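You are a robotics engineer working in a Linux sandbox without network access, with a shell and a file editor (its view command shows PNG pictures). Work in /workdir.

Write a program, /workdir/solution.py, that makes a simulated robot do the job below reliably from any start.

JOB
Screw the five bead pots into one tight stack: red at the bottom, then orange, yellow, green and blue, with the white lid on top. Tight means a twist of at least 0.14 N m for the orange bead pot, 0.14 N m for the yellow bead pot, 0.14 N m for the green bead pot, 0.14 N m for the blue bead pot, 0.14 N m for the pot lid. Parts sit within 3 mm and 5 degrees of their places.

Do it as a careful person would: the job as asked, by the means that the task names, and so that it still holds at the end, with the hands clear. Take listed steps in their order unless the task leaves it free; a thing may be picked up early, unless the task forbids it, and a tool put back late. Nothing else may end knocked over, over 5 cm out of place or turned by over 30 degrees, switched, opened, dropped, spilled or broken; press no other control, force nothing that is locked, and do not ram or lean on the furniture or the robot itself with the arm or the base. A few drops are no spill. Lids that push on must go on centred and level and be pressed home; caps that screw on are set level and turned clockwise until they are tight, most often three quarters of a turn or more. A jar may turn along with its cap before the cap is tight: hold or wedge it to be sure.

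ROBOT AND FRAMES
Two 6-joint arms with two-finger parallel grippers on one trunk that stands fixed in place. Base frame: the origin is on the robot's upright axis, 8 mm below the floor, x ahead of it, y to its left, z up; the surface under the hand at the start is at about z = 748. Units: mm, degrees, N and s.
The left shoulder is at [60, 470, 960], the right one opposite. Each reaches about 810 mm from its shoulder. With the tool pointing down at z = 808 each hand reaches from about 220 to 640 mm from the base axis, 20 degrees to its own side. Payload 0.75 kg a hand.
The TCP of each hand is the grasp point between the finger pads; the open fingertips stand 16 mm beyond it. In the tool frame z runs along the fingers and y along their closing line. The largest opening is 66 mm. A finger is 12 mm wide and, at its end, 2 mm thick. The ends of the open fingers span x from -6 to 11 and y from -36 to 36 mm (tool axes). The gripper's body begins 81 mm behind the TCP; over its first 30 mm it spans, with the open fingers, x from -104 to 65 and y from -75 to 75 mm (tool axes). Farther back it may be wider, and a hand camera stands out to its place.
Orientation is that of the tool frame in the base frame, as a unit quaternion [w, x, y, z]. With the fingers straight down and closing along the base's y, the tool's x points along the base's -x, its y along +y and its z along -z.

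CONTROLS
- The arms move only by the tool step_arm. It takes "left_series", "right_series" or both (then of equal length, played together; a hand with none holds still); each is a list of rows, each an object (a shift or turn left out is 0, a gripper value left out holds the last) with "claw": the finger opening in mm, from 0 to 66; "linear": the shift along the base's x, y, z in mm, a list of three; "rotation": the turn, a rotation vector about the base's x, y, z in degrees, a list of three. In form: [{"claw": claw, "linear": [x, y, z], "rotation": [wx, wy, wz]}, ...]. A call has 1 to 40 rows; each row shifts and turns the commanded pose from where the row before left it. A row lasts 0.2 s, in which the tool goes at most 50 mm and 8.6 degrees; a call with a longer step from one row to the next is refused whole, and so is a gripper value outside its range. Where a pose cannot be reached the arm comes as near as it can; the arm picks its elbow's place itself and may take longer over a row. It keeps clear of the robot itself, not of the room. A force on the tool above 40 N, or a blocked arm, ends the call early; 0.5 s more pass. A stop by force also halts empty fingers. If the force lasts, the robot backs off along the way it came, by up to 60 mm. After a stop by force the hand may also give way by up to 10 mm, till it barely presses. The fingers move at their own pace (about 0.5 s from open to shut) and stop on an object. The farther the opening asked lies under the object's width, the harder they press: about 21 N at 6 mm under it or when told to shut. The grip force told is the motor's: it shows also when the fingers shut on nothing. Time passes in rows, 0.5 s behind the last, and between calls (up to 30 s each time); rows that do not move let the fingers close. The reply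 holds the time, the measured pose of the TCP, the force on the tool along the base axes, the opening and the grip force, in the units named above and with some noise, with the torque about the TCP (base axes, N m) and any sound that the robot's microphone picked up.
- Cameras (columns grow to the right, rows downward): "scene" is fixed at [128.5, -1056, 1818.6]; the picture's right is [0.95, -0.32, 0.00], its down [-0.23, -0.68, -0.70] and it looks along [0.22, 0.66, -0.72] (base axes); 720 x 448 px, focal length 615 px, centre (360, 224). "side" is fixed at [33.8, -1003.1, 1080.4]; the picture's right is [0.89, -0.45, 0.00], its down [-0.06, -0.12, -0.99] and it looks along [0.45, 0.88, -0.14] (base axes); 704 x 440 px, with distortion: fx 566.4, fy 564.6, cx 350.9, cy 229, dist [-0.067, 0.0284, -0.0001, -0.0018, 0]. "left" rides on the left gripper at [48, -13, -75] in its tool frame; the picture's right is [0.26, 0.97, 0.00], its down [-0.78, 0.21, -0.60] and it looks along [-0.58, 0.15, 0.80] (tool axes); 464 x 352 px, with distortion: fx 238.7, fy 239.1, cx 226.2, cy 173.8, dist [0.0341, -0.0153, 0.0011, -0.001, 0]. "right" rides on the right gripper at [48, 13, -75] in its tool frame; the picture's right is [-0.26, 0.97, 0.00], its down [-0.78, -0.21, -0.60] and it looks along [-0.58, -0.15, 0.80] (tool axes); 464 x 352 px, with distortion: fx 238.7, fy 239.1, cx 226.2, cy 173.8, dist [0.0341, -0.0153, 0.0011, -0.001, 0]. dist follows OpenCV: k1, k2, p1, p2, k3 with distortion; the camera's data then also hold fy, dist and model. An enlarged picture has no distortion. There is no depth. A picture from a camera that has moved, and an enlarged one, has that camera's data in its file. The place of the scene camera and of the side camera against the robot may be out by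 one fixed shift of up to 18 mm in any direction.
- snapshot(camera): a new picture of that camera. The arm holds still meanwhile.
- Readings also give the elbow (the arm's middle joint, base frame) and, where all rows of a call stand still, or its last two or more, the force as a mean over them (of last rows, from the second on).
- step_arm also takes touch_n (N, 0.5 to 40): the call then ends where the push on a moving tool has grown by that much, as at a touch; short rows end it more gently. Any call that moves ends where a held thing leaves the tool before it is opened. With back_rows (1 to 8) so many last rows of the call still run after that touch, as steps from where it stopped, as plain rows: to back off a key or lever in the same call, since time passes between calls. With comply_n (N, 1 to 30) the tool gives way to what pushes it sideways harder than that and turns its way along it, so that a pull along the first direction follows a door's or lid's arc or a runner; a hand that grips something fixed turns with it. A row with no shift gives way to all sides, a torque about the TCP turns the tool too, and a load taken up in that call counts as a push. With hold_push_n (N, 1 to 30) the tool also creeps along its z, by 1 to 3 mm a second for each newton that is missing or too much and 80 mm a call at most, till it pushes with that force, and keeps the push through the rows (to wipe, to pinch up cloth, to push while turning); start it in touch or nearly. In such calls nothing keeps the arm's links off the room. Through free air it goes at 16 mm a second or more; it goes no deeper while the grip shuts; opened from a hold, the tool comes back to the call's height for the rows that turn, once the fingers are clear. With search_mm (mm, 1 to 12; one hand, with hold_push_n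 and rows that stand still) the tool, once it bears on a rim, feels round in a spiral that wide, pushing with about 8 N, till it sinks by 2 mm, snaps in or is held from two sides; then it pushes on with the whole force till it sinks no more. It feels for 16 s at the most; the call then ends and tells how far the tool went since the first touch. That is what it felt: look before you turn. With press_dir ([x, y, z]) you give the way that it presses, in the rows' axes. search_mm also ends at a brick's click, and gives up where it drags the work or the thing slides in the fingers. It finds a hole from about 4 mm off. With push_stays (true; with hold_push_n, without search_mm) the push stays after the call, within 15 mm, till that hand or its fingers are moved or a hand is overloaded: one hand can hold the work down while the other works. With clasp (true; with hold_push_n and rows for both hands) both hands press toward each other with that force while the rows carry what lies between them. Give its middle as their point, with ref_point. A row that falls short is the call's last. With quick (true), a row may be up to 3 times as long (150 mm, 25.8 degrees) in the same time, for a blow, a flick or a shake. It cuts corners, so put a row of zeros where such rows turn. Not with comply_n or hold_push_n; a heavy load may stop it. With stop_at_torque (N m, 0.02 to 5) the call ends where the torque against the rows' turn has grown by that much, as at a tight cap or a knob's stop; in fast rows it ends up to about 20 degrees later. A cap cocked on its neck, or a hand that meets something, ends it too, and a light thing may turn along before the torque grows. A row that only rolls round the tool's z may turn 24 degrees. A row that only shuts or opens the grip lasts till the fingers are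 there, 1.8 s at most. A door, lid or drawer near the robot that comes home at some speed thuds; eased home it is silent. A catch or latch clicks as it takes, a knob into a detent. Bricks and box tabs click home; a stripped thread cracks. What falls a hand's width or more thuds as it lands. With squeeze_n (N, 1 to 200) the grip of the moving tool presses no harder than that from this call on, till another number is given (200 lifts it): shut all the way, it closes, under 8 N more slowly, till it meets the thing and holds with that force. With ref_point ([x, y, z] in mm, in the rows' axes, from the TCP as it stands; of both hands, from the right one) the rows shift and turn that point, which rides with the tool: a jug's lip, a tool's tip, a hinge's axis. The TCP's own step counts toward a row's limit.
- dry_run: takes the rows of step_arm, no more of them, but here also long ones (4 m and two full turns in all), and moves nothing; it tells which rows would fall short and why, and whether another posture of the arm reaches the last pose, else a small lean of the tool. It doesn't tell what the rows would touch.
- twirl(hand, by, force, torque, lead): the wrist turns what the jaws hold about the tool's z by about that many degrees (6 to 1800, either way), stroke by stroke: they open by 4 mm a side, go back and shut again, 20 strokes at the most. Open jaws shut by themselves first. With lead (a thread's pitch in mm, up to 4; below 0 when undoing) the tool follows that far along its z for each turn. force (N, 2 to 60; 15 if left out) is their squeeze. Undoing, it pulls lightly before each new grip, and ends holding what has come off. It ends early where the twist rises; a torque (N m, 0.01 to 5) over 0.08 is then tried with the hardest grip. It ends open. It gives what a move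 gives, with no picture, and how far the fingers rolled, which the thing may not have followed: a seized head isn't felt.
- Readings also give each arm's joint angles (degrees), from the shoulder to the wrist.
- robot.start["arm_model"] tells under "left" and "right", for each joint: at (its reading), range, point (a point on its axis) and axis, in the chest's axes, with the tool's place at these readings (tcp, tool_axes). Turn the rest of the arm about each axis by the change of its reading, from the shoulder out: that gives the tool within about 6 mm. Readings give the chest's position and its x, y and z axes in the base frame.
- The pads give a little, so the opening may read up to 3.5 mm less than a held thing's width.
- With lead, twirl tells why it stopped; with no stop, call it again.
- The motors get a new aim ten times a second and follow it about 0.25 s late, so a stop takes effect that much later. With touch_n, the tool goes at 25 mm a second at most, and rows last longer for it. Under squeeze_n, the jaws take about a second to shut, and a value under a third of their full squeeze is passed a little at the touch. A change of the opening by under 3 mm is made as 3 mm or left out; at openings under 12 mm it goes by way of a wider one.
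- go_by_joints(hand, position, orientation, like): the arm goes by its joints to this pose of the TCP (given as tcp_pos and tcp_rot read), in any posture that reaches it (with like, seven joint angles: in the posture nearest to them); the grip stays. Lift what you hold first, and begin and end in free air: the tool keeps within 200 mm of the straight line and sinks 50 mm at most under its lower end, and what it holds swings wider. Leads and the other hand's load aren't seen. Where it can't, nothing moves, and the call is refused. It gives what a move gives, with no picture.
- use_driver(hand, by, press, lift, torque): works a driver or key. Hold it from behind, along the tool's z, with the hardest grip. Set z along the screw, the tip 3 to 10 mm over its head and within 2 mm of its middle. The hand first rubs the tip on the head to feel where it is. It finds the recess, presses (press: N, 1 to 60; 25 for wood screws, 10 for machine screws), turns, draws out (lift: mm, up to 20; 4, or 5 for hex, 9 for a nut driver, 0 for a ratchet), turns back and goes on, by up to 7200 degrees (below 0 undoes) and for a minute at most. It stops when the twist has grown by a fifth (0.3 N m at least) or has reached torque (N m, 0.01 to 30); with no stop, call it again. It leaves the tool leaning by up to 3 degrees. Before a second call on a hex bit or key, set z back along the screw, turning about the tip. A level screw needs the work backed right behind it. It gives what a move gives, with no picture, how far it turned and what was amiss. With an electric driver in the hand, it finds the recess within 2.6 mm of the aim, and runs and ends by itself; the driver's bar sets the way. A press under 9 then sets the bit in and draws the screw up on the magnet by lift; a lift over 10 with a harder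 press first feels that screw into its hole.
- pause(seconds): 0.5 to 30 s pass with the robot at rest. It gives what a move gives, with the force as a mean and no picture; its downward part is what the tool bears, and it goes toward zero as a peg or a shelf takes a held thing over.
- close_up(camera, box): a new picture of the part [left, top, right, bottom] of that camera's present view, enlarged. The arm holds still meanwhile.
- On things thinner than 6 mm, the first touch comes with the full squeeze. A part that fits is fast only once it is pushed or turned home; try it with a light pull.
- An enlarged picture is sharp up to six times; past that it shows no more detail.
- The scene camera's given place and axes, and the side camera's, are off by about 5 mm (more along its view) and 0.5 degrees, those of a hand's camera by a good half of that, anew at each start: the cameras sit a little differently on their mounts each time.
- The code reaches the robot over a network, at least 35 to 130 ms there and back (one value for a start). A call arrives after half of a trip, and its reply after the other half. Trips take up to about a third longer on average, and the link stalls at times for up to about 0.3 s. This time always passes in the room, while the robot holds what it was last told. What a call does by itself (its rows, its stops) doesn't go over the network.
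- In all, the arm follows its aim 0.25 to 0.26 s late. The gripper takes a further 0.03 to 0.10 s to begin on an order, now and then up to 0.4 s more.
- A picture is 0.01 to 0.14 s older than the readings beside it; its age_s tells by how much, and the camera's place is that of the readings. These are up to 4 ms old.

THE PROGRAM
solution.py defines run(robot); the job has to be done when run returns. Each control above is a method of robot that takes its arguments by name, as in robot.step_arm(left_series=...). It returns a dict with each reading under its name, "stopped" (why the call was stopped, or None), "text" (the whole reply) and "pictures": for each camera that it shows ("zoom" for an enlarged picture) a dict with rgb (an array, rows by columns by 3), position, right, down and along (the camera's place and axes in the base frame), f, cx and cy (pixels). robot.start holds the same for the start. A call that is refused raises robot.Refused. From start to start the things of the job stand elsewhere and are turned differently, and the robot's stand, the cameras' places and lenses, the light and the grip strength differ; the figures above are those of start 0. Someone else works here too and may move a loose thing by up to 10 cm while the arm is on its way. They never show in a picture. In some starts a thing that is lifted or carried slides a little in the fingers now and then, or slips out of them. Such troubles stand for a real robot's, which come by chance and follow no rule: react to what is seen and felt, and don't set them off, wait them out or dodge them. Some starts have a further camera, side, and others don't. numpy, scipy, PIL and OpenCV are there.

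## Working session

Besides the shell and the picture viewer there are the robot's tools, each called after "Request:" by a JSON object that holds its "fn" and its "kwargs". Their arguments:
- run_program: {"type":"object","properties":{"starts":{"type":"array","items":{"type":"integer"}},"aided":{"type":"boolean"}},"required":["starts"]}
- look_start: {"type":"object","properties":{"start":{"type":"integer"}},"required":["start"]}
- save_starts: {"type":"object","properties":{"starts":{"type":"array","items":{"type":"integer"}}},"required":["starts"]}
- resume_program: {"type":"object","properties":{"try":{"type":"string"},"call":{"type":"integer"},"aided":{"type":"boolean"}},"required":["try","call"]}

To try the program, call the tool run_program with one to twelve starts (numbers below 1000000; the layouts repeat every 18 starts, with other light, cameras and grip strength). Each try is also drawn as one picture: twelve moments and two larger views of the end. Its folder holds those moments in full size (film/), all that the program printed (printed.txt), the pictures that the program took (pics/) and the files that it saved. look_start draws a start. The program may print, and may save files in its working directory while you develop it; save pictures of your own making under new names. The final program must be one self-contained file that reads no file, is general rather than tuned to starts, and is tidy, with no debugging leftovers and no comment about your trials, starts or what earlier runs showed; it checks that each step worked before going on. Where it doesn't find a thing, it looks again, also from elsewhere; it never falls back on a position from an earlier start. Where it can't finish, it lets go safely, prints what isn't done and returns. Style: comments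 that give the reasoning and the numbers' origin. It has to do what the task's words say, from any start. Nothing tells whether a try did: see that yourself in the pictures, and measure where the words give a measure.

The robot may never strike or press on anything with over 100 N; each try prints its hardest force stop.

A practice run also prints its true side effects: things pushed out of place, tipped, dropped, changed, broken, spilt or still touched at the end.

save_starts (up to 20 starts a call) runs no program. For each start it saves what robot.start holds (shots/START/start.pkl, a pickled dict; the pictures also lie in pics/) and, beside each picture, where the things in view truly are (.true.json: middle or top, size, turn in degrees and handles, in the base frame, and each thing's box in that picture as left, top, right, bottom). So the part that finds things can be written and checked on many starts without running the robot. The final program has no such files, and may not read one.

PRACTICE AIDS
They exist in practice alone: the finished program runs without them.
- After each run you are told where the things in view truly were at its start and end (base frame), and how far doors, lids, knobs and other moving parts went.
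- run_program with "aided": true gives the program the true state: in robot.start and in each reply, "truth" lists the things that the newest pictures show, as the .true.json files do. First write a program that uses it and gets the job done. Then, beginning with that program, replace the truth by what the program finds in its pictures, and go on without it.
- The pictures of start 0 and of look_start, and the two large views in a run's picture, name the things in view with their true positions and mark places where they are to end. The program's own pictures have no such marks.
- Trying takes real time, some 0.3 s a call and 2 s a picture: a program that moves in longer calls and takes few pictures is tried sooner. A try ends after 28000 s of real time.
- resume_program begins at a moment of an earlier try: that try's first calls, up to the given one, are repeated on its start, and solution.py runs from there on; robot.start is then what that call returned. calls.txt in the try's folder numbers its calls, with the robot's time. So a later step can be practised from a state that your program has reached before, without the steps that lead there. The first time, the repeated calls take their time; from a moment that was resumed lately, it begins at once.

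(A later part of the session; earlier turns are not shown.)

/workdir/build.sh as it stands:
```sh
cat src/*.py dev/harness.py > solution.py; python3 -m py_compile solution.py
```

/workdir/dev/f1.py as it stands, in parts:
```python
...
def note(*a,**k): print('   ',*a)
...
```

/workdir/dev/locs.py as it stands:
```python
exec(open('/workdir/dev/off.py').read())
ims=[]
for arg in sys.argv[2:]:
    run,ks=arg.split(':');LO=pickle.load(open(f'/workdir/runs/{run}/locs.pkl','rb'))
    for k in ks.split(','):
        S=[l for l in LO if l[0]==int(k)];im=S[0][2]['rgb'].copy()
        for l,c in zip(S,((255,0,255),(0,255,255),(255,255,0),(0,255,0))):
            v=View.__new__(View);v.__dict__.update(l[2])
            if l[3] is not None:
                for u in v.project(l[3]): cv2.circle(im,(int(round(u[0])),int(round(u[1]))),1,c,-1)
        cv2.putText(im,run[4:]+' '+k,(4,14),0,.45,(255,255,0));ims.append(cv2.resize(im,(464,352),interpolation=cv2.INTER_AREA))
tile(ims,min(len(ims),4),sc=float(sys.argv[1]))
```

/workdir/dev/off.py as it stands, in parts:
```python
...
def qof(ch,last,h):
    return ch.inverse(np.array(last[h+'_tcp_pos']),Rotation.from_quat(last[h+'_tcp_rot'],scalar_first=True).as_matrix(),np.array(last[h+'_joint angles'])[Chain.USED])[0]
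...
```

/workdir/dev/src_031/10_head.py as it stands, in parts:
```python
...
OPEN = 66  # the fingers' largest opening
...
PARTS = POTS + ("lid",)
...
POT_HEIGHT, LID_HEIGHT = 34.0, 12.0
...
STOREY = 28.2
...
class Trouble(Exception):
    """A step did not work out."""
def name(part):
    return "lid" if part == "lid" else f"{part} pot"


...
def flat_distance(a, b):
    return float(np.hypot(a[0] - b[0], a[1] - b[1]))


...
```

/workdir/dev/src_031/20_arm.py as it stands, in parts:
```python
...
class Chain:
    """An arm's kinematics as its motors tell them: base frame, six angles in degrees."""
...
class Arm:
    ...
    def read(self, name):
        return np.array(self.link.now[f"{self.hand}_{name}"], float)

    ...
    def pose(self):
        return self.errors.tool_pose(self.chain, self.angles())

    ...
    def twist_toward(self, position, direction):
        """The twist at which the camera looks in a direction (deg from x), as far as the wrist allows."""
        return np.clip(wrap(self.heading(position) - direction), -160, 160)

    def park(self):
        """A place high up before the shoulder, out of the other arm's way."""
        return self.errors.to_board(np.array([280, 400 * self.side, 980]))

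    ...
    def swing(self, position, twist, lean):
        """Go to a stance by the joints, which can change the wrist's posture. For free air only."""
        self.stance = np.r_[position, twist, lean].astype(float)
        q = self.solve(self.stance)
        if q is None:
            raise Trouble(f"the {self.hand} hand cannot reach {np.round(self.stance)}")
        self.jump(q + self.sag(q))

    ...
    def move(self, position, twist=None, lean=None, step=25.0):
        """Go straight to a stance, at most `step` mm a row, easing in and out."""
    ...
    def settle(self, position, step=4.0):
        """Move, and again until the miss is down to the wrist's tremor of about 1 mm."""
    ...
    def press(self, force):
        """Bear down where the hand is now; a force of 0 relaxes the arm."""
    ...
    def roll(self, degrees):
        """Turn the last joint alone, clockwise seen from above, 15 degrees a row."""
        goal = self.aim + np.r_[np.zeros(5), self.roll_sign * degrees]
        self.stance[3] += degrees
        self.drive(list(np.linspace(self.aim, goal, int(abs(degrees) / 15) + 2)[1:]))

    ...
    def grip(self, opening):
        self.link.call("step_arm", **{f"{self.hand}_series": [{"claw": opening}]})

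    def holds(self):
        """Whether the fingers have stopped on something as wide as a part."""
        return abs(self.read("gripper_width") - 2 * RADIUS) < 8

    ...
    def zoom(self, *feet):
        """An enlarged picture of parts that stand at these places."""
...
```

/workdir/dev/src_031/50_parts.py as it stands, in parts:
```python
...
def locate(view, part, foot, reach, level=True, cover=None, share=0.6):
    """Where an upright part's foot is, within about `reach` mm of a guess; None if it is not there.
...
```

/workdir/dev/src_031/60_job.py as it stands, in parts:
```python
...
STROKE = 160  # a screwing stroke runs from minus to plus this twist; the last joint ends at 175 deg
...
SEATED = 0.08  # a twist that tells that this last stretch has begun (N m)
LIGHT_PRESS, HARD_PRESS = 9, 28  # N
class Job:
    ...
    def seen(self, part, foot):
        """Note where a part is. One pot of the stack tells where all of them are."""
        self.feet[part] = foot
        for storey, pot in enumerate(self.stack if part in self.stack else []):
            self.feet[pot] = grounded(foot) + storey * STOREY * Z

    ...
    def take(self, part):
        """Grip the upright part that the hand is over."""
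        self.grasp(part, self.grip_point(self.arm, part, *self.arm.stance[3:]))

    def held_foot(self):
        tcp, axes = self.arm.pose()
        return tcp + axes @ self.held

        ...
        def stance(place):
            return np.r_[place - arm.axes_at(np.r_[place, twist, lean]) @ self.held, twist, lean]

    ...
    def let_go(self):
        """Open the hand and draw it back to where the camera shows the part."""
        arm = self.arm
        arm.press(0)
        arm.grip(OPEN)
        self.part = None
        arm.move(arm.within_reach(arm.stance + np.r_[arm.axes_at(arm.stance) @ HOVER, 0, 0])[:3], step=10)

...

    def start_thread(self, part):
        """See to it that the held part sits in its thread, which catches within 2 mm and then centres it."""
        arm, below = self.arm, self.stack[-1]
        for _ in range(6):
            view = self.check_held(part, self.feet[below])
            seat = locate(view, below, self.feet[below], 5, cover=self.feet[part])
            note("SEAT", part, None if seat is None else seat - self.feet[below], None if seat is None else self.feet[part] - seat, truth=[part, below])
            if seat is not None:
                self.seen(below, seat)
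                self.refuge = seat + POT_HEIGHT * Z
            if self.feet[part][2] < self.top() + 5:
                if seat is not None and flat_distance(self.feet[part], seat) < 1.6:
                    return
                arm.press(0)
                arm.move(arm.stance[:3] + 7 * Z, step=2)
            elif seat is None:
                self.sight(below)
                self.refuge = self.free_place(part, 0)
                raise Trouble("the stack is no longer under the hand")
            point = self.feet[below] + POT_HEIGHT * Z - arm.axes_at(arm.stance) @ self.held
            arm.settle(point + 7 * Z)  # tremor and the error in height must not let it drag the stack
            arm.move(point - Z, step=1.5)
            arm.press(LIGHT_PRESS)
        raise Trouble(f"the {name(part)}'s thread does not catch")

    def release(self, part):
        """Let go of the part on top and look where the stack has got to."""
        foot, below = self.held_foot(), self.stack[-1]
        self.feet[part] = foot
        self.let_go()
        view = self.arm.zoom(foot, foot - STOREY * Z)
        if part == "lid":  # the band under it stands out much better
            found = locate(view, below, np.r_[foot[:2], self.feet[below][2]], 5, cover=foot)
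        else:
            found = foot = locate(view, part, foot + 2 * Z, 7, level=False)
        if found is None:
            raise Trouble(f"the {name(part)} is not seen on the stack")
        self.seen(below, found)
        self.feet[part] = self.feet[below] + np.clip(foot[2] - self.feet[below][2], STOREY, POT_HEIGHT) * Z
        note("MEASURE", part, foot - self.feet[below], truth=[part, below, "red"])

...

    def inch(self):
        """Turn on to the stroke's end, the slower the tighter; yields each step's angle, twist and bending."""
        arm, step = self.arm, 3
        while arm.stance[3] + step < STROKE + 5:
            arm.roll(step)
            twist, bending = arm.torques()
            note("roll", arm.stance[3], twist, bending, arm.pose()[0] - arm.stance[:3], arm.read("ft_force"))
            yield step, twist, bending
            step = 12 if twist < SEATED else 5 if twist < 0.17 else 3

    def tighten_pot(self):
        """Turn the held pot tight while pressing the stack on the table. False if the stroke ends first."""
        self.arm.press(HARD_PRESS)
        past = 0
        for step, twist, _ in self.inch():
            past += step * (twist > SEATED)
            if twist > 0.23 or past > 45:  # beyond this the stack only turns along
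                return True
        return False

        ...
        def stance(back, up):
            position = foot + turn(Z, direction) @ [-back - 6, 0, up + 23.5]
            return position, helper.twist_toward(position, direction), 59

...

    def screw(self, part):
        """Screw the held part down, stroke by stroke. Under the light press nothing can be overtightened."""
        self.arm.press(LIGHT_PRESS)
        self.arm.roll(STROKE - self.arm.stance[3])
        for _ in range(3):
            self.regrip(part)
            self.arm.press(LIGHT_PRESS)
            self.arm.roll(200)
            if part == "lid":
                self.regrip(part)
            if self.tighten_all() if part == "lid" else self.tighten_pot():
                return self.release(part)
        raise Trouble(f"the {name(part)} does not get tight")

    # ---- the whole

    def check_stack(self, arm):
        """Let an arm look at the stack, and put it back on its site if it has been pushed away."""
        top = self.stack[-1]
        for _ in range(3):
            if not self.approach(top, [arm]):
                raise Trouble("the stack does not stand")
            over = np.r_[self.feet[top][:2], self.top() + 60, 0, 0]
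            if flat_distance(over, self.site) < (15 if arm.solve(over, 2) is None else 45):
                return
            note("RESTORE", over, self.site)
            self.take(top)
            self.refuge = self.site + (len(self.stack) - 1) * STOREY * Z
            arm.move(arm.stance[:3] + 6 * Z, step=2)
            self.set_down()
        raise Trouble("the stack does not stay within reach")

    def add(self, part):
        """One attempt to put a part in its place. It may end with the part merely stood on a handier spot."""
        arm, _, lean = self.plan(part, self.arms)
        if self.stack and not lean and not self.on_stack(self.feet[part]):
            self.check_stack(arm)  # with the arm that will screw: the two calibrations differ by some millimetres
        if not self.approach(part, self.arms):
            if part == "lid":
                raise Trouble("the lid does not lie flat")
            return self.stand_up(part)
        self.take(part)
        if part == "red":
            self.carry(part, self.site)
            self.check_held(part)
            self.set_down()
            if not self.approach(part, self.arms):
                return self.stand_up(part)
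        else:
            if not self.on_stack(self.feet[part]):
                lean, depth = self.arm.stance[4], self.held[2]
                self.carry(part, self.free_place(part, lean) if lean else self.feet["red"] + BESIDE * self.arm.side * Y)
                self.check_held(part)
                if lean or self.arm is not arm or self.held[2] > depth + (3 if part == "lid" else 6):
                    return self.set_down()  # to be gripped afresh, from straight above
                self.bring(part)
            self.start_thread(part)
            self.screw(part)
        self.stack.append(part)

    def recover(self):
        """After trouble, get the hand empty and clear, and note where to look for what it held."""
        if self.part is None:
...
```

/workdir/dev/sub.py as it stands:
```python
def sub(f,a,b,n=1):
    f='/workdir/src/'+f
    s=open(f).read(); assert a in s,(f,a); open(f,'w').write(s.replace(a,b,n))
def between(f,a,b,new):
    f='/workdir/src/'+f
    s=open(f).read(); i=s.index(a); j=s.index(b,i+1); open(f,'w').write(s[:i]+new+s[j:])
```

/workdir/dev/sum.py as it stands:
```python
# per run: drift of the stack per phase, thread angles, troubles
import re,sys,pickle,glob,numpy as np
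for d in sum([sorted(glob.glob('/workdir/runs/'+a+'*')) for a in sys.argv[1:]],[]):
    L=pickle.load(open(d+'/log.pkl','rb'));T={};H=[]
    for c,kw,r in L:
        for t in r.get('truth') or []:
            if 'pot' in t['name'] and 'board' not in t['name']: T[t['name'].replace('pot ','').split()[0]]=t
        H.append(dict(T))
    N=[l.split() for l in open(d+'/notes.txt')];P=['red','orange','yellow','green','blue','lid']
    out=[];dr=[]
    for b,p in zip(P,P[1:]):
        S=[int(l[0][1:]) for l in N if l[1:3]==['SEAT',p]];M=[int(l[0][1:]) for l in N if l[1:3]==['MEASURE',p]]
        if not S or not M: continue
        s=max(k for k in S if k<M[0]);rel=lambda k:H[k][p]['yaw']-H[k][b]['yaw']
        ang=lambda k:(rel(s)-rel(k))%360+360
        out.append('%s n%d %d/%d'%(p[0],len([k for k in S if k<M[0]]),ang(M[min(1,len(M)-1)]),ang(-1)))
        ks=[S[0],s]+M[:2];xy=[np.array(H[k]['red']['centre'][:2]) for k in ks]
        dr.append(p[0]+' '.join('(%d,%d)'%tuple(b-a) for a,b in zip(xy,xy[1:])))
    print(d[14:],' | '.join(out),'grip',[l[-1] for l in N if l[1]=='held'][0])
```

View /workdir/runs/031_start0/film.png

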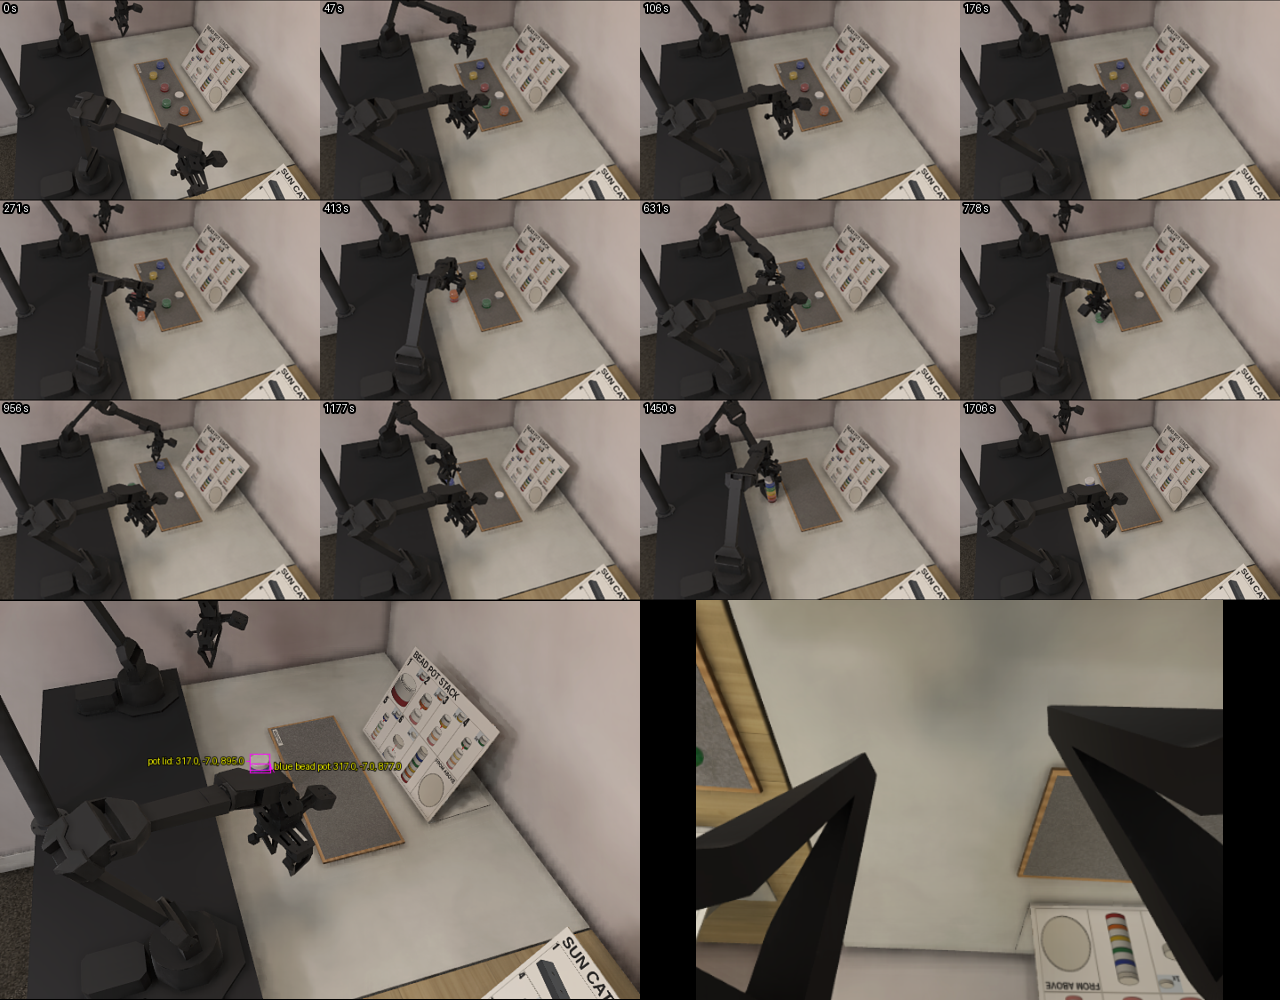

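```bash
cd /workdir && awk '/holding/{f=1} f' runs/031_start0/notes.txt | grep -E "roll|holding" | cut -c1-100; python3 - <<'E'
import pickle
L=pickle.load(open('/workdir/runs/031_start0/log.pkl','rb'))
for i in (1100,1156,1163,1265,len(L)-1):
    print(i,[(t['name'][:5],t['yaw']) for t in L[i][2].get('truth') if 'pot' in t['name'] and 'board' not in t['name']])
E
```

```text
#1100 holding 48.7 [-0.2 -0.6  0.8] | red 320 1 765 y-31 t1 | ora 320 1 793 y-3 t1 | yel 319 1 821 y
#1107 roll -157.00 0.31 0.16 [-0.9 -0.1  0.1] [0.6 2.4 5.6]
#1113 roll -154.00 0.30 0.14 [-1.8 -0.6  0.1] [1.  0.2 6.2]
#1119 roll -151.00 0.26 0.13 [-3.1 -1.   0.3] [-1.9 -2.8  5.1]
#1125 roll -148.00 0.37 0.02 [-3.1 -0.6  0.4] [ 0.2 -0.3  7.7]
#1131 roll -145.00 0.40 0.12 [-4.5 -0.8  0.4] [-1.  -0.6  7.5]
#1137 roll -142.00 0.34 0.08 [-4.6 -0.2  0.7] [-0.8  0.1  6.5]
#1143 roll -139.00 0.34 0.18 [-6.2 -0.2  0.9] [-2.1 -1.7  8. ]
#1268 holding 49.2 [ 0.8  1.8 -0.5] | red 316 -7 765 y60 t1 | ora 316 -7 793 y84 t1 | yel 317 -7 821
#1275 roll -157.00 0.18 0.10 [-1.  -0.1 -0.1] [0.3 0.6 2.3]
#1281 roll -154.00 0.39 0.07 [-1.6 -0.6 -0.3] [-0.6 -0.2  4.5]
#1287 roll -151.00 0.46 0.13 [-2.4 -0.8 -0.2] [-0.8 -1.8  5.3]
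1100 [('red b', -31.0), ('orang', -3.0), ('yello', -49.0), ('green', 72.0), ('blue ', 70.0), ('pot l', -66.0)]
1156 [('red b', -31.0), ('orang', -3.0), ('yello', -49.0), ('green', 72.0), ('blue ', 70.0), ('pot l', -85.0)]
1163 [('red b', -31.0), ('orang', -3.0), ('yello', -49.0), ('green', 72.0), ('blue ', 70.0), ('pot l', -85.0)]
1265 [('red b', 60.0), ('orang', 84.0), ('yello', 35.0), ('green', 155.0), ('blue ', 153.0), ('pot l', -41.0)]
1306 [('red b', 59.0), ('orang', 83.0), ('yello', 33.0), ('green', 153.0), ('blue ', 149.0), ('pot l', -48.0)]
```

```bash
cd /workdir && cat > dev/p2.py <<'E'
import pickle,glob,sys,re,numpy as np
for d in sum([sorted(glob.glob('/workdir/runs/'+a+'*')) for a in sys.argv[1:]],[]):
    N=[l for l in open(d+'/notes.txt')];o=None;rel0=None;seen=False
    for l in N:
        w=l.split()
        if w[1:3]==['held','lid']: held=re.findall(r'\[(.*?)\]',l)[0].split()+[w[-2],w[-1]]
        if w[1:3]==['MEASURE','lid']: seen=True
        if w[1:3]==['SEAT','lid'] and not seen and '|' in l: y=[int(v) for v in re.findall(r' y(-?\d+)',l)];rel0=y[0]-y[1]
        if w[1]=='holding':
            if o: print(' '.join(o))
            y=[int(v) for v in re.findall(r' y(-?\d+)',l)]
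            o=[d[14:],*held,'a%d'%((rel0-y[5]+y[4])%360+360) if y else '','t'+''.join(re.findall(r' t(\d+)',l)),':']
        if w[1]=='roll' and o: o.append('%.0f/%s'%(100*float(w[3]),'%.0f'%(100*float(w[4])) if '[' not in w[4] else ''))
    if o: print(' '.join(o))
E
python3 dev/p2.py 031 029; python3 dev/locs.py 1 031_start0:1065,1088,1235
```

```text
031_start0 0.6 -0.5 18.4 48.7 21.2 a475 t111111 : 31/16 30/14 26/13 37/2 40/12 34/8 34/18
031_start0 1.2 -0.2 18.5 49.0 20.9 a533 t111111 : 18/10 39/7 46/13
031_start1 0.4 -0.5 20.1 48.8 28.0 a493 t111111 : 15/24 18/35 26/39 18/40 23/23 8/35 12/5 11/9 15/7 18/11 22/3 25/6 23/8 27/18 33/6 23/3 22/14 23/7 22/6 25/8 42/4
031_start12 0.7 -0.8 19.6 48.4 32.8 a469 t000000 : 3/9 11/31 15/53 8/28 7/13 5/16 21/47 21/62 21/26 19/6 20/10 24/13 26/3 24/3 22/14 23/15 24/12 25/3 25/5 45/8
031_start3 -1.9 0.1 20.3 48.6 32.9 a508 t000000 : 5/6 27/34 29/43 33/43 24/32 26/37 29/21 25/8 24/21 23/21 23/27 24/22 24/38 23/14 24/32 82/4
031_start5 0.5 -0.3 21.9 48.5 32.3 a514 t000000 : 8/17 26/20 22/2 29/34 38/43 44/39 45/36 44/38 37/27 30/38 24/31 24/10 25/26 25/7 37/69 37/59 35/19 47/8
031_start7 0.4 0.2 20.1 48.5 27.0 a509 t000011 : 4/12 18/31 22/17 19/20 16/24 23/18 22/18 22/19 22/7 24/17 24/11 35/8 27/33 30/13 23/17 22/17 27/32 40/7 52/1
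029_start10 0.4 -0.8 19.4 48.6 33.3 a466 t000000 : 14/ 11/ 5/ 4/ 3/ 13/ 16/ 24/ 24/ 26/ 23/ 22/ 23/ 25/ 24/ 26/ 27/ 58/
029_start11 0.1 0. 20.7 48.4 33.2 a494 t000000 : 12/ 7/ 10/ 15/ 19/ 22/ 29/ 34/ 33/ 28/ 28/ 22/ 23/ 21/ 60/
029_start12 0.5 -1.1 19.8 48.4 33.0 a425 t000000 : 8/ 3/ 4/ 3/ 2/ 0/ 1/ 8/ 12/ 18/ 19/ 22/ 21/ 23/ 24/ 23/ 22/ 22/ 25/ 24/ 23/ 24/ 23/ 61/
029_start13 0.4 0.6 22.5 48.6 33.6 a500 t000000 : 16/ 17/ 15/ 18/ 16/ 23/ 24/ 25/ 30/ 29/ 27/ 25/ 26/ 24/ 26/ 38/ 55/
029_start14 -0.3 -0.3 19.4 48.5 22.1 a470 t000000 : 22/ 24/ 12/ 7/ 4/ 9/ 12/ 15/ 20/ 23/ 22/ 25/ 23/ 24/ 24/ 24/ 22/ 23/ 25/ 26/ 55/
029_start15 -0.2 -0.3 19.3 48.5 32.8 a475 t000000 : 12/ 6/ 1/ 5/ 17/ 22/ 24/ 24/ 23/ 40/ 90/
029_start16 -0.1 0.4 20.6 48.5 33.2 a450 t000000 : 17/ 19/ 13/ 10/ 4/ -1/ 4/ 4/ 14/ 20/ 23/ 23/ 25/ 48/
029_start17 0.5 -0.7 19.9 48.6 24.7 a492 t000000 : 30/ 30/ 27/ 26/ 18/ 14/ 14/ 17/ 21/ 32/ 49/
```

View /workdir/m.png

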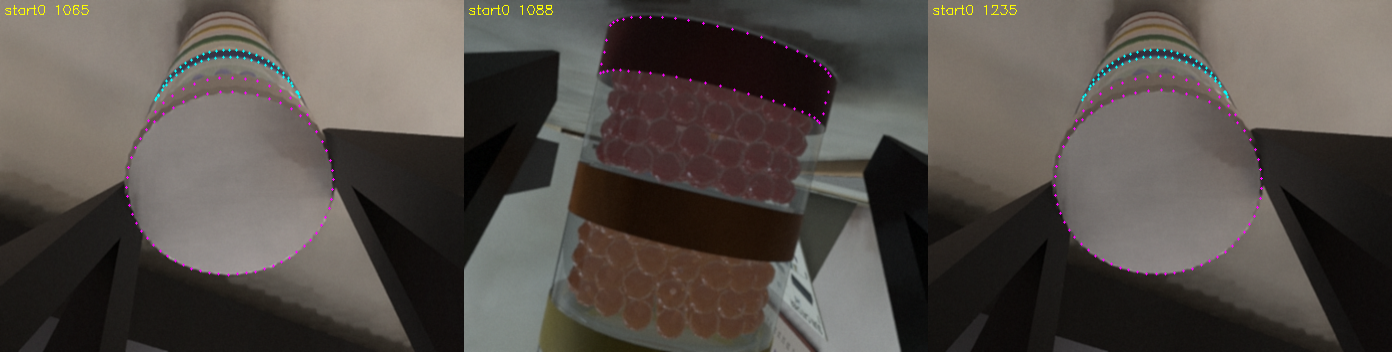

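```bash
cd /workdir && python3 - <<'E'
import glob,re
R=[]
for d in sorted(glob.glob('runs/02[6-9]*')+glob.glob('runs/031*')):
    prev=None;n=0
    for l in open(d+'/notes.txt'):
        w=l.split()
        if w[1]=='holding': break
        if w[1:3]==['held','lid']: held=float(re.findall(r'\[(.*?)\]',l)[0].split()[2])
        if w[1:3]==['SEAT','lid']: prev=[int(v) for v in re.findall(r' y(-?\d+)',l)]
        if w[1:3]==['MEASURE','lid'] and prev:
            y=[int(v) for v in re.findall(r' y(-?\d+)',l)];R.append((held,(prev[0]-y[0])%360,(prev[1]-y[1]+20)%360-20));prev=None
print(sorted(R))
E
python3 - <<'E'
exec(open('/workdir/dev/off.py').read())
L=pickle.load(open('/workdir/runs/031_start0/log.pkl','rb'));ch=Chain(L[0][2],'right');acc=[]
for i in list(range(1100,1146))+list(range(1268,1290)):
    c,kw,r=L[i]
    if c=='pause': acc.append(r)
    else:
        if acc: print(i,qof(ch,acc[0],'right')[5].round(1),qof(ch,acc[-1],'right')[3:],np.array([a['right_moment'][2] for a in acc]),'helper',np.mean([np.r_[a['left_ft_force'],a['left_moment']] for a in acc],0),acc[-1]['right_gripper_width'])
        acc=[]
E
```

```text
1108 -158.8 [   2.46   81.26 -158.68] [0.38 0.37 0.36 0.37 0.31] helper [ 1.04  0.6   0.2  -0.27  0.47 -0.31] 48.7
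1114 -156.1 [   2.35   81.68 -156.01] [0.38 0.37 0.31 0.31 0.34] helper [ 1.24  0.42  0.18 -0.32  0.5  -0.32] 48.7
1120 -153.0 [   2.51   81.68 -152.87] [0.33 0.31 0.31 0.29 0.28] helper [ 1.02  0.32 -0.52 -0.26  0.4  -0.3 ] 48.5
1126 -149.8 [   2.27   81.54 -149.75] [0.45 0.44 0.41 0.37 0.39] helper [ 1.3   2.3   0.06 -0.64  0.56 -0.4 ] 48.5
1132 -147.1 [   2.53   81.67 -147.03] [0.5  0.48 0.4  0.42 0.41] helper [ 1.38  2.32 -0.18 -0.71  0.54 -0.42] 48.5
1138 -144.1 [   2.37   81.74 -143.95] [0.43 0.41 0.36 0.36 0.35] helper [ 1.76  2.62  0.32 -0.74  0.54 -0.41] 48.5
1144 -141.0 [   2.55   81.75 -140.86] [0.41 0.41 0.38 0.4  0.35] helper [ 1.9   2.58 -0.36 -0.82  0.47 -0.41] 48.5
1276 -158.6 [   2.38   79.93 -158.61] [0.26 0.27 0.21 0.2  0.2 ] helper [ 0.12  0.4   0.48 -0.17 -0.03 -0.19] 49.0
1282 -156.2 [   2.44   80.09 -156.17] [0.47 0.43 0.46 0.43 0.41] helper [ 0.72  1.9  -0.14 -0.51  0.19 -0.4 ] 49.0
1288 -153.4 [   2.36   80.3  -153.29] [0.53 0.49 0.48 0.52 0.51] helper [ 0.84  2.6   0.26 -0.64  0.26 -0.44] 49.0Traceback (most recent call last):
  File "<stdin>", line 5, in <module>
FileNotFoundError: [Errno 2] No such file or directory: 'runs/027_start1/notes.txt'
```

```bash
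cd /workdir && python3 - <<'E'
import glob,re
R=[]
for d in sorted(glob.glob('runs/02[6-9]*/notes.txt')+glob.glob('runs/031*/notes.txt')):
    prev=None;n=0
    for l in open(d):
        w=l.split()
        if w[1]=='holding': break
        if w[1:3]==['held','lid']: held=float(re.findall(r'\[(.*?)\]',l)[0].split()[2])
        if w[1:3]==['SEAT','lid']: prev=[int(v) for v in re.findall(r' y(-?\d+)',l)]
        if w[1:3]==['MEASURE','lid'] and prev:
            y=[int(v) for v in re.findall(r' y(-?\d+)',l)];R.append((held,(prev[0]-y[0])%360,(prev[1]-y[1]+20)%360-20));prev=None
print(' '.join('%.1f:%d/%d'%r for r in sorted(R)))
E
```

```text
17.9:160/159 18.3:159/116 19.0:320/27 19.2:199/3 19.5:320/29 19.6:320/7 19.8:199/20 19.8:320/6 19.9:159/127 20.0:158/157 20.0:319/3 20.0:320/16 20.1:200/24 20.1:319/2 20.2:319/30 20.2:320/80 20.6:319/1 20.7:320/7 20.9:320/60 21.0:160/160 21.0:319/6 21.2:200/5 21.3:159/137 21.3:159/159 21.3:319/36 21.4:199/1 21.4:320/6 21.6:319/26 21.7:159/160 21.8:200/15 21.9:319/25 21.9:320/2 22.0:159/159 22.0:320/5 22.3:159/159 22.6:320/12 22.9:320/7 23.2:320/5 24.0:158/158 24.4:319/24
```

```bash
cd /workdir && grep -h HOLD runs/029*/notes.txt runs/031*/notes.txt | awk 'NR%2==1' | sed 's/.*HOLD \(\[[^]]*\]\).*/\1/' | tr -s ' ' | tr '\n' ' '; python3 - <<'E'
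exec(open('/workdir/dev/sub.py').read())
f='60_job.py'
sub(f,'''            seat = locate(view, below, self.feet[below], 5, cover=self.feet[part])
''','''            seat = locate(view, below, self.feet[below], 5, cover=self.feet[part])
            if seat is None:
                seat = self.pot_under(view, self.feet[part])
''')
sub(f,'''    def start_thread(self, part):''','''    def pot_under(self, view, foot):
        """The foot of the stack's top pot, looked for right under a part; None if it is not there."""
        pot = self.stack[-1]
        return locate(view, pot, np.r_[foot[:2], self.feet[pot][2]], 5, cover=foot)

    def start_thread(self, part):''')
between(f,'    def release(self, part):','    def inch(self):','''    def inspect(self, part):
        """Look, with the hand drawn back, where the stack and the part on top of it have got to."""
        foot, below = self.feet[part], self.stack[-1]
        view = self.arm.zoom(foot, foot - STOREY * Z)
        found = locate(view, part, foot + 2 * Z, 9, level=False)
        if found is not None:
            foot = found
        if part == "lid":  # the band under it stands out much better
            found = self.pot_under(view, foot)
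        if found is None:
            raise Trouble(f"the {name(part)} is not seen on the stack")
        self.seen(below, found)
        self.feet[part] = self.feet[below] + np.clip(foot[2] - self.feet[below][2], STOREY, POT_HEIGHT) * Z
        note("MEASURE", part, foot - self.feet[below], truth=[part, below, "red"])

    def release(self, part):
        """Let go of the part on top, and see that it is still there."""
        self.feet[part] = self.held_foot()
        self.let_go()
        self.inspect(part)

    def regrip(self, part):
        """Wind the wrist back and grip the part on top afresh."""
        self.arm.roll(-STROKE - self.arm.stance[3])
        self.take(part)

''')
between(f,'    def tighten_pot(self):','    # ---- the whole','''    def screw(self, part):
        """Screw the held part down stroke by stroke, and tighten it while pressing the stack on the table."""
        self.arm.press(LIGHT_PRESS)
        self.arm.roll(STROKE - self.arm.stance[3])
        for _ in range(3):
            self.release(part)
            self.regrip(part)
            self.start_thread(part)
            self.arm.press(LIGHT_PRESS)  # under which nothing can be overtightened
            self.arm.roll(200)  # with the first stroke, just short of the thread's end
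            self.arm.press(HARD_PRESS)
            past = 0
            for step, twist, _ in self.inch():
                past += step * (twist > SEATED)
                if twist > 0.23 or past > 45:  # beyond this the stack only turns along
                    return self.release(part)
        raise Trouble(f"the {name(part)} does not get tight")

    @staticmethod
    def holding_stance(helper, foot, back, up):
        """The second hand's stance at the red pot, or so far back and up from there.

        It comes along the strip of table between the board and the robot. At a lean of 59 deg its
        camera clears the table and its body the stack, and the pads are on the red pot alone.
        """
        position = foot + [0, (back + 6) * helper.side, up + 23.5]
        return position, helper.twist_toward(position, -90 * helper.side), 59

    def hold_red(self, helper, foot):
        """Steer the second hand to the red pot by its own camera and grip it. Gives the foot as it sees it."""
        for back in (20, 0):
            foot = locate(helper.zoom(foot, foot + STOREY * Z), "red", foot, 12, level=False, cover=foot + STOREY * Z)
            if foot is None:
                raise Trouble("the second hand does not see the red pot")
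            note("HOLD", foot - self.feet["red"], helper.read("ft_force"))
            helper.move(*self.holding_stance(helper, foot, back, 0.3 * back), step=5)
            helper.settle(helper.stance[:3])
        helper.grip(0)
        if not helper.holds():
            raise Trouble("the second hand missed the red pot")
        helper.press(0)
        note("holding", helper.read("gripper_width"), helper.read("ft_force"), truth=PARTS)
        return foot

    def turn_to_stop(self):
        """Turn the lid of the held stack as far as it goes. True if it was there from the outset."""
        self.inspect("lid")
        self.regrip("lid")
        self.arm.press(3)
        for count, (_, twist, bending) in enumerate(self.inch()):
            at_stop = count < 3 and twist > 0.33  # three steps take up the give of pads and wrists
            # Further on the stack gets bent between the hands, and the threads bind with about 0.6 of
            # the bending moment. Weak fingers slip before the limit, and then creep off sideways.
            if at_stop or twist - 0.6 * bending > 0.36 or flat_distance(self.arm.pose()[0], self.arm.stance) > 4:
                break
        self.release("lid")
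        return at_stop

    def tighten_all(self):
        """Turn the lid, and through it every thread, to the stop while the other hand holds the red pot.

        A thread that binds feels tight too, so it counts only once a fresh grip of both hands finds it so.
        """
        helper, foot = self.arms[self.arm is self.arms[0]], self.feet["red"]
        self.arm.roll(-STROKE - self.arm.stance[3])  # turns the hand's bulky side away from the other
        helper.swing(*self.holding_stance(helper, foot, 150, 80))
        try:
            helper.move(*self.holding_stance(helper, foot, 45, 18))
            for attempt in range(6):
                try:
                    foot = self.hold_red(helper, foot)
                    if self.turn_to_stop() and attempt:
                        return
                finally:
                    self.recover()
                    helper.press(0)
                    helper.grip(OPEN)
                    helper.move(*self.holding_stance(helper, foot, 45, 18), step=8)
            raise Trouble("the threads do not come to their stop")
        finally:
            helper.move(*self.holding_stance(helper, foot, 150, 80))
            helper.swing(helper.park(), 0, 0)

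''')
sub(f,'''            self.screw(part)
        self.stack.append(part)''','''            self.screw(part)
        if part == "lid":
            self.tighten_all()
            self.inspect(part)
        self.stack.append(part)''')
E
sh build.sh
```

```text
[ 0.5 -4.2 -0.8] [ 3.5 -2.7 -2.3] [ 0.5 -1.4 -1.7] [ 1.7 -3.6 4.3] [ 2.5 -2. -1.7] [ 0.4 -3.1 1.7] [ 6.6 -7.7 -2.6] [ 9.1 -11. 5.7] [ 8.9 -13.6 4. ] [ 8.2 -13. 4.5] [ 5.9 -6.8 5.4] [ 0.7 -1.5 -1.8] [ 0.5 0.4 -3.8] [ 2.9 -1.5 -1.6] [-3.1 4.7 -2.8] 
```

Request:
{"fn": "run_program", "kwargs": {"starts": [0,14,17,5,4], "aided": true}}

```text
start 0: the program ran to its end; ended at 1530 s after 1182 calls; force stops 0; side effects: none; picture: runs/032_start0/film.png
truly, at the start (base frame, mm): red bead pot middle [514.0, 17.0, 773.0], turned -90.0 degrees; orange bead pot middle [553.0, -184.0, 773.0], turned -90.0 degrees; yellow bead pot middle [484.0, 137.0, 773.0], turned -90.0 degrees; green bead pot middle [484.0, -103.0, 773.0], turned -90.0 degrees; blue bead pot middle [555.0, 216.0, 773.0], turned -90.0 degrees; pot lid middle [574.0, -59.0, 762.0], turned -90.0 degrees; brass rod middle [425.0, -868.0, 815.0], turned -91.0 degrees; brass rod middle [424.0, -916.0, 815.0], turned -91.0 degrees; slate foot middle [312.0, -914.0, 769.0], turned -91.0 degrees; rod block middle [424.0, -916.0, 765.0], turned -91.0 degrees; sun catcher board middle [312.0, -914.0, 752.0], turned -91.0 degrees; brass rod middle [424.0, -964.0, 815.0], turned -91.0 degrees; bead pot board middle [514.0, 17.0, 752.0], turned -90.0 degrees
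truly, at the end (base frame, mm): red bead pot middle [351.0, 5.0, 765.0], turned 4.0 degrees; orange bead pot middle [351.0, 5.0, 793.0], turned 28.0 degrees; yellow bead pot middle [351.0, 5.0, 821.0], turned 7.0 degrees; green bead pot middle [351.0, 5.0, 849.0], turned 137.0 degrees; blue bead pot middle [351.0, 5.0, 877.0], turned 118.0 degrees; pot lid middle [351.0, 5.0, 895.0], turned -167.0 degrees
The stack is complete and tight.

start 14: the program ran to its end; ended at 1704 s after 1324 calls; force stops 0; side effects: none; picture: runs/032_start14/film.png
truly, at the start (base frame, mm): red bead pot middle [541.0, -11.0, 767.0], turned -90.0 degrees; orange bead pot middle [580.0, -211.0, 767.0], turned -90.0 degrees; yellow bead pot middle [511.0, 109.0, 767.0], turned -90.0 degrees; green bead pot middle [511.0, -131.0, 767.0], turned -90.0 degrees; blue bead pot middle [581.0, 189.0, 767.0], turned -90.0 degrees; pot lid middle [601.0, -86.0, 756.0], turned -90.0 degrees; bead pot board middle [541.0, -11.0, 746.0], turned -90.0 degrees
truly, at the end (base frame, mm): red bead pot middle [346.0, 11.0, 759.0], turned 96.0 degrees; orange bead pot middle [346.0, 11.0, 787.0], turned 98.0 degrees; yellow bead pot middle [346.0, 11.0, 815.0], turned 66.0 degrees; green bead pot middle [346.0, 11.0, 843.0], turned 136.0 degrees; blue bead pot middle [346.0, 11.0, 871.0], turned 107.0 degrees; pot lid middle [346.0, 11.0, 889.0], turned -121.0 degrees
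The stack is complete and tight.

start 17: the program ran to its end; ended at 2038 s after 1596 calls; force stops 0; side effects: none; picture: runs/032_start17/film.png
truly, at the start (base frame, mm): red bead pot middle [520.0, 26.0, 768.0], turned -87.0 degrees; orange bead pot middle [569.0, -172.0, 768.0], turned -87.0 degrees; yellow bead pot middle [485.0, 144.0, 768.0], turned -87.0 degrees; green bead pot middle [496.0, -95.0, 768.0], turned -87.0 degrees; blue bead pot middle [551.0, 227.0, 768.0], turned -87.0 degrees; pot lid middle [584.0, -46.0, 757.0], turned -87.0 degrees; bead pot board middle [520.0, 26.0, 747.0], turned -87.0 degrees
truly, at the end (base frame, mm): red bead pot middle [329.0, 14.0, 760.0], turned -99.0 degrees; orange bead pot middle [329.0, 14.0, 788.0], turned -73.0 degrees; yellow bead pot middle [329.0, 14.0, 816.0], turned -48.0 degrees; green bead pot middle [329.0, 14.0, 844.0], turned 11.0 degrees; blue bead pot middle [329.0, 14.0, 873.0], turned -12.0 degrees; pot lid middle [329.0, 14.0, 890.0], turned 104.0 degrees
Trying again: the fingers missed the lid.
The stack is complete and tight.

start 5: the program ran to its end; ended at 1484 s after 1155 calls; force stops 0; side effects: none; picture: runs/032_start5/film.png
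truly, at the start (base frame, mm): red bead pot middle [536.0, -22.0, 759.0], turned -91.0 degrees; orange bead pot middle [572.0, -222.0, 759.0], turned -91.0 degrees; yellow bead pot middle [508.0, 99.0, 759.0], turned -91.0 degrees; green bead pot middle [503.0, -141.0, 759.0], turned -91.0 degrees; blue bead pot middle [579.0, 177.0, 759.0], turned -91.0 degrees; pot lid middle [594.0, -98.0, 748.0], turned -91.0 degrees; brass rod middle [394.0, -906.0, 801.0], turned -94.0 degrees; brass rod middle [391.0, -954.0, 801.0], turned -94.0 degrees; slate foot middle [279.0, -946.0, 755.0], turned -94.0 degrees; rod block middle [391.0, -954.0, 751.0], turned -94.0 degrees; sun catcher board middle [279.0, -946.0, 738.0], turned -94.0 degrees; brass rod middle [388.0, -1002.0, 801.0], turned -94.0 degrees
truly, at the end (base frame, mm): red bead pot middle [336.0, 10.0, 751.0], turned 34.0 degrees; orange bead pot middle [336.0, 10.0, 779.0], turned 32.0 degrees; yellow bead pot middle [336.0, 10.0, 807.0], turned 63.0 degrees; green bead pot middle [336.0, 10.0, 835.0], turned -165.0 degrees; blue bead pot middle [336.0, 10.0, 863.0], turned 160.0 degrees; pot lid middle [336.0, 10.0, 881.0], turned -131.0 degrees
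The stack is complete and tight.

start 4: the program ran to its end; ended at 1623 s after 1232 calls; force stops 0; side effects: none; picture: runs/032_start4/film.png
truly, at the start (base frame, mm): red bead pot middle [514.0, 25.0, 774.0], turned -85.0 degrees; orange bead pot middle [570.0, -171.0, 774.0], turned -85.0 degrees; yellow bead pot middle [474.0, 142.0, 774.0], turned -85.0 degrees; green bead pot middle [494.0, -97.0, 774.0], turned -85.0 degrees; blue bead pot middle [538.0, 227.0, 774.0], turned -85.0 degrees; pot lid middle [580.0, -45.0, 764.0], turned -85.0 degrees; bead pot board middle [514.0, 25.0, 754.0], turned -85.0 degrees
truly, at the end (base frame, mm): red bead pot middle [313.0, 16.0, 766.0], turned 20.0 degrees; orange bead pot middle [313.0, 16.0, 795.0], turned 47.0 degrees; yellow bead pot middle [313.0, 16.0, 823.0], turned 44.0 degrees; green bead pot middle [313.0, 16.0, 851.0], turned 93.0 degrees; blue bead pot middle [313.0, 16.0, 879.0], turned 94.0 degrees; pot lid middle [313.0, 16.0, 897.0], turned -165.0 degrees
Trying again: the fingers missed the lid.
The stack is complete and tight.
```

```bash
cd /workdir; python3 dev/sum.py 032; python3 dev/p2.py 032 | cut -d' ' -f1,6-; grep -E "RESTORE|TROUBLE|sight|LOST" runs/032*/notes.txt | cut -c10-140; for s in 17 4; do grep -B9 "TROUBLE" runs/032_start$s/notes.txt | cut -c1-170; echo; done
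```

```text
032_start0 o n2 531/540 | y n2 515/539 | g n2 531/540 | b n2 536/540 | l n2 499/540 grip 21.4
032_start14 o n2 531/540 | y n2 533/540 | g n2 533/539 | b n2 533/541 | l n2 520/540 grip 22.1
032_start17 o n2 532/540 | y n2 533/540 | g n2 532/540 | b n2 538/540 | l n4 454/540 grip 24.4
032_start4 o n2 533/539 | y n2 534/540 | g n2 534/541 | b n2 533/539 | l n2 434/540 grip 33.2
032_start5 o n2 532/539 | y n2 534/540 | g n2 533/540 | b n2 534/540 | l n2 513/540 grip 32.3
032_start0 21.5 a499 t000000 : 27/35 33/37 34/20
032_start0 21.5 a506 t000000 : 7/4 24/44 25/46 27/47 29/44 30/40 30/34 28/17 27/8 28/7 39/33 46/53 43/57 58/26
032_start0 21.5 a540 t000000 : 29/20 60/15
032_start14 22.2 a520 t000000 : 13/11 18/6 41/31
032_start14 22.2 a529 t000000 : 19/15 21/20 22/13 24/11 27/20 48/19
032_start14 22.2 a535 t000000 : 23/18 23/15 29/19 45/16 48/15
032_start14 22.2 a538 t000000 : 24/22 60/8
032_start17 24.8 a453 t000000 : 2/13 4/11 4/15 2/6 11/47 7/21 9/15 14/17 19/29 19/8 24/23 21/15
032_start17 24.8 a538 t000000 : 6/9 17/13 16/10 7/7 14/27 17/13 22/19 23/16 19/36 23/5
032_start17 25.0 a540 t000000 : 38/13
032_start17 25.0 a540 t000000 : 25/7 49/3
032_start4 33.1 a434 t000000 : 17/13 21/4 23/19 25/3
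032_start4 33.5 a534 t000000 : 24/9 25/9 52/13
032_start4 33.5 a539 t000000 : 39/9
032_start5 32.1 a513 t000000 : 8/15 9/12 17/10 32/40 34/44 34/42 28/39 29/31 26/27 24/28 25/9 37/17 59/13
032_start5 32.1 a540 t000000 : 49/10
start14/notes.txt:#181 sight red [-261.8  -60.3   -8. ] -17.85
start14/notes.txt:#193 RESTORE [-265.4  -58.5   86.     0.     0. ] [-205.2   12.7   -8. ]
start17/notes.txt:#1372 LOST lid [-173.1  -18.7  142.4]
start17/notes.txt:#1383 TROUBLE the fingers missed the lid
start4/notes.txt:#1014 LOST lid [-183.4   -9.4  144.1]
start4/notes.txt:#1025 TROUBLE the fingers missed the lid
#1343 loc red [-180.5  -18.9   -2.4] 0.91
#1343 HOLD [ 6.7 -6.8  5.6] [ 0.8 -0.5 -0.8]
#1347 settle 0 [-0.1  0.6 -0.5] [  0. -49.]
#1349 holding 48.9 [-0.7  0.5  0.7] | red 335 7 760 y-10 t0 | ora 334 7 788 y16 t0 | yel 334 7 816 y40 t0 | gre 334 7 845 y100 t0 | blu 334 7 873 y77 t0 | lid 334 7 890 y
#1350 loc lid [-187.2  -11.   132.7] 0.97
#1350 loc blue [-187.1  -10.7  104.8] 0.78
#1350 MEASURE lid [-0.1 -0.4 27.9] | lid 334 7 890 y-165 t0 | blu 334 7 873 y77 t0 | red 335 7 760 y-10 t0
#1371 settle 7 [ 1.8 -1.4 10. ] [0.4 0.5]
#1372 LOST lid [-173.1  -18.7  142.4]
#1383 TROUBLE the fingers missed the lid

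#985 loc red [-194.5   -7.    -7.8] 0.83
#985 HOLD [ 1.  -2.3  0.2] [-0.3  0.8 -0.1]
#989 settle 0 [ 0.2  0.2 -0.1] [  0.2 -49. ]
#991 holding 48.4 [ 0.  -0.6  0.2] | red 320 5 766 y-37 t0 | ora 320 5 795 y-8 t0 | yel 320 5 823 y-9 t0 | gre 320 5 851 y42 t0 | blu 320 5 879 y44 t0 | lid 320 5 898 y-1
#992 loc lid [-195.9   -4.8  131.9] 0.92
#992 loc blue [-195.    -4.2  104.8] 0.70
#992 MEASURE lid [-0.9 -0.6 27.1] | lid 320 5 898 y-109 t0 | blu 320 5 879 y44 t0 | red 320 5 766 y-37 t0
#1013 settle 7 [ 2.9 -1.6 12.3] [0.7 0.8]
#1014 LOST lid [-183.4   -9.4  144.1]
#1025 TROUBLE the fingers missed the lid
```

```bash
cd /workdir && python3 - <<'E'
import pickle
L=pickle.load(open('/workdir/runs/032_start4/log.pkl','rb'))
for i in list(range(992,1002))+list(range(1010,1018)):
    c,kw,r=L[i]
    x=[l[:200] for l in r.get('text','').split('\n') if not l.startswith(('left','right','chest','t:'))]
    print(i,c[:5],r.get('right_tcp_pos'),r.get('right_ft_force'),r.get('left_ft_force'),r.get('right_gripper_width'),[round(v) for v in kw.get('position',[])],x[:2] if i in(996,998,1014) else '')
E
grep -h -A3 "MEASURE lid" runs/032*/notes.txt | grep settle | cut -d' ' -f2-9 | tr -s ' ' | tr '\n' ';'; ls runs/032_start4/film; sed -n '1013p' runs/032_start4/calls.txt
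```

```text
992 close None None None None [] 
993 step_ [312.7, 5.7, 949.3] [0.9, 1.4, -0.6] [0.6, -0.8, -0.4] 66.0 [] 
994 step_ [321.8, -0.2, 946.8] [-1.0, -2.5, 0.3] [0.4, -1.5, -0.5] 66.0 [] 
995 go_by [322.3, 0.0, 946.5] [0.7, 0.9, 0.3] [1.5, -2.1, 0.4] 66.0 [324, 1, 962] 
996 step_ [325.5, -1.3, 923.7] [-0.1, -3.3, 11.6] [0.3, 3.1, -2.0] 65.2 [] []
997 go_by [325.5, -1.4, 923.7] [-0.1, -2.0, 9.7] [-0.5, 4.1, -1.7] 65.6 [324, 1, 927] 
998 step_ [325.6, -1.2, 923.5] [-0.8, -4.9, 15.3] [-0.2, 3.7, -2.6] 65.2 [] []
999 go_by [325.7, -1.2, 923.4] [-0.8, -5.6, 12.9] [-0.5, 4.4, -2.4] 65.2 [323, 2, 922] 
1000 step_ [325.7, -1.3, 923.5] [-1.4, -6.1, 14.0] [0.3, 3.2, -2.8] 65.2 [] 
1001 go_by [325.7, -1.2, 923.4] [-1.5, -4.1, 12.0] [-0.4, 3.1, -1.7] 65.2 [323, 2, 922] 
1010 step_ [325.6, -1.3, 922.7] [-2.9, -10.3, 16.8] [0.2, 1.9, -5.1] 65.2 [] 
1011 go_by [325.6, -1.3, 922.7] [-1.1, -6.5, 12.5] [-0.2, 1.5, -0.7] 65.2 [322, 2, 920] 
1012 step_ [325.6, -1.4, 922.6] [-0.1, -6.4, 17.2] [0.8, 2.5, -5.5] 65.2 [] 
1013 go_by [325.6, -1.4, 922.5] [-1.0, -5.4, 12.3] [-0.7, 1.5, -2.7] 65.6 [322, 2, 920] 
1014 step_ [334.0, -4.5, 921.3] [2.4, -0.6, 6.9] [-0.4, 1.8, 0.8] 0.0 [] []
1015 step_ [333.3, -4.9, 921.0] [0.9, 0.6, 0.4] [-0.8, 0.7, -0.2] 0.0 [] 
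1016 step_ [333.7, -4.2, 921.2] [1.8, 4.0, 0.4] [0.5, 0.3, 0.8] 65.6 [] 
1017 step_ [343.7, 5.6, 959.4] [-3.0, -5.9, -1.8] [0.0, -0.2, -0.2] 65.6 [] 
settle 1 [ 0. 0.5 -0.3];settle 0 [ 0.1 0.5 -0.9] [;settle 5 [-0.5 -0.8 -0.4] [-0.1 -0.2];settle 0 [-0.1 1. -0.2] [;settle 3 [0.4 0.1 0.7] [ 0.2;settle 2 [-0.7 -0.7 -0.5] [-0. -0.2];settle 3 [0.8 0.7 1. ] [0.1 0.2];settle 4 [ 0.4 0.4 -0.5] [;settle 5 [ 0.1 -0.9 0.4] [-0.3;settle 0 [-0.2 0.7 -0.3] [ -0.;settle 1 [-0.6 -0.7 0.9] [-0.2 -0.2];settle 0 [0.1 0.9 0.1] [ 0.1;settle 5 [-0. -0.2 0.9] [0.1;settle 0 [ 0.9 -0.1 0.2] [;settle 4 [ 0.1 -0.2 -0.3] [-0.3 -0.1];settle 0 [-0.5 -0.2 -0.1] [-0. 0.];settle 3 [-0. 0.6 -0.6] [;settle 2 [-0.2 -0.2 0.6] [-0. ;settle 0 [ 0.6 0.3 -1. ];settle 7 [ 1.8 -1.4 10. ] [0.4;settle 0 [ 0.6 -0.8 0.1] [;settle 0 [-0.5 -1. 0.2] [;settle 0 [-0.6 0.4 -0.7] [-0.1 ;settle 2 [ 0.7 -0.5 0.6] [;settle 2 [ 0.5 -0. -0.8] [-0.1;settle 1 [ 0.2 -0.8 -0.8] [ 0.;settle 0 [0.7 0.4 0.2] [ 0.1;settle 7 [ 2.9 -1.6 12.3] [0.7 0.8];settle 1 [0.1 0.6 0.4] [-0.1 0.3];settle 7 [-1. -0.7 -2.7] [-0.2 49.;settle 0 [ 0.2 0.2 -0.2] [-0.;settle 7 [-0.3 -0.4 -0.6] [ 0.1 49.1];settle 1 [-0.4 0.3 -0.9] [-0. ;settle 1 [-0.5 -1. 0.1] [-0.2;settle 1 [0.9 0.1 0.3] [ 0.1;settle 6 [-0.1 -0.7 -0.1] [-0.1 -0.2];settle 0 [ 0.5 -0.8 -0. ] [;settle 7 [-1.8 -1.5 -0.3] [-0.2 -0.4];00_0s.png
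01_47s.png
02_95s.png
03_161s.png
04_260s.png
05_403s.png
06_555s.png
07_761s.png
08_938s.png
09_1154s.png
10_1348s.png
11_1623s.png
1013 1331.7 s go_by_joints
```

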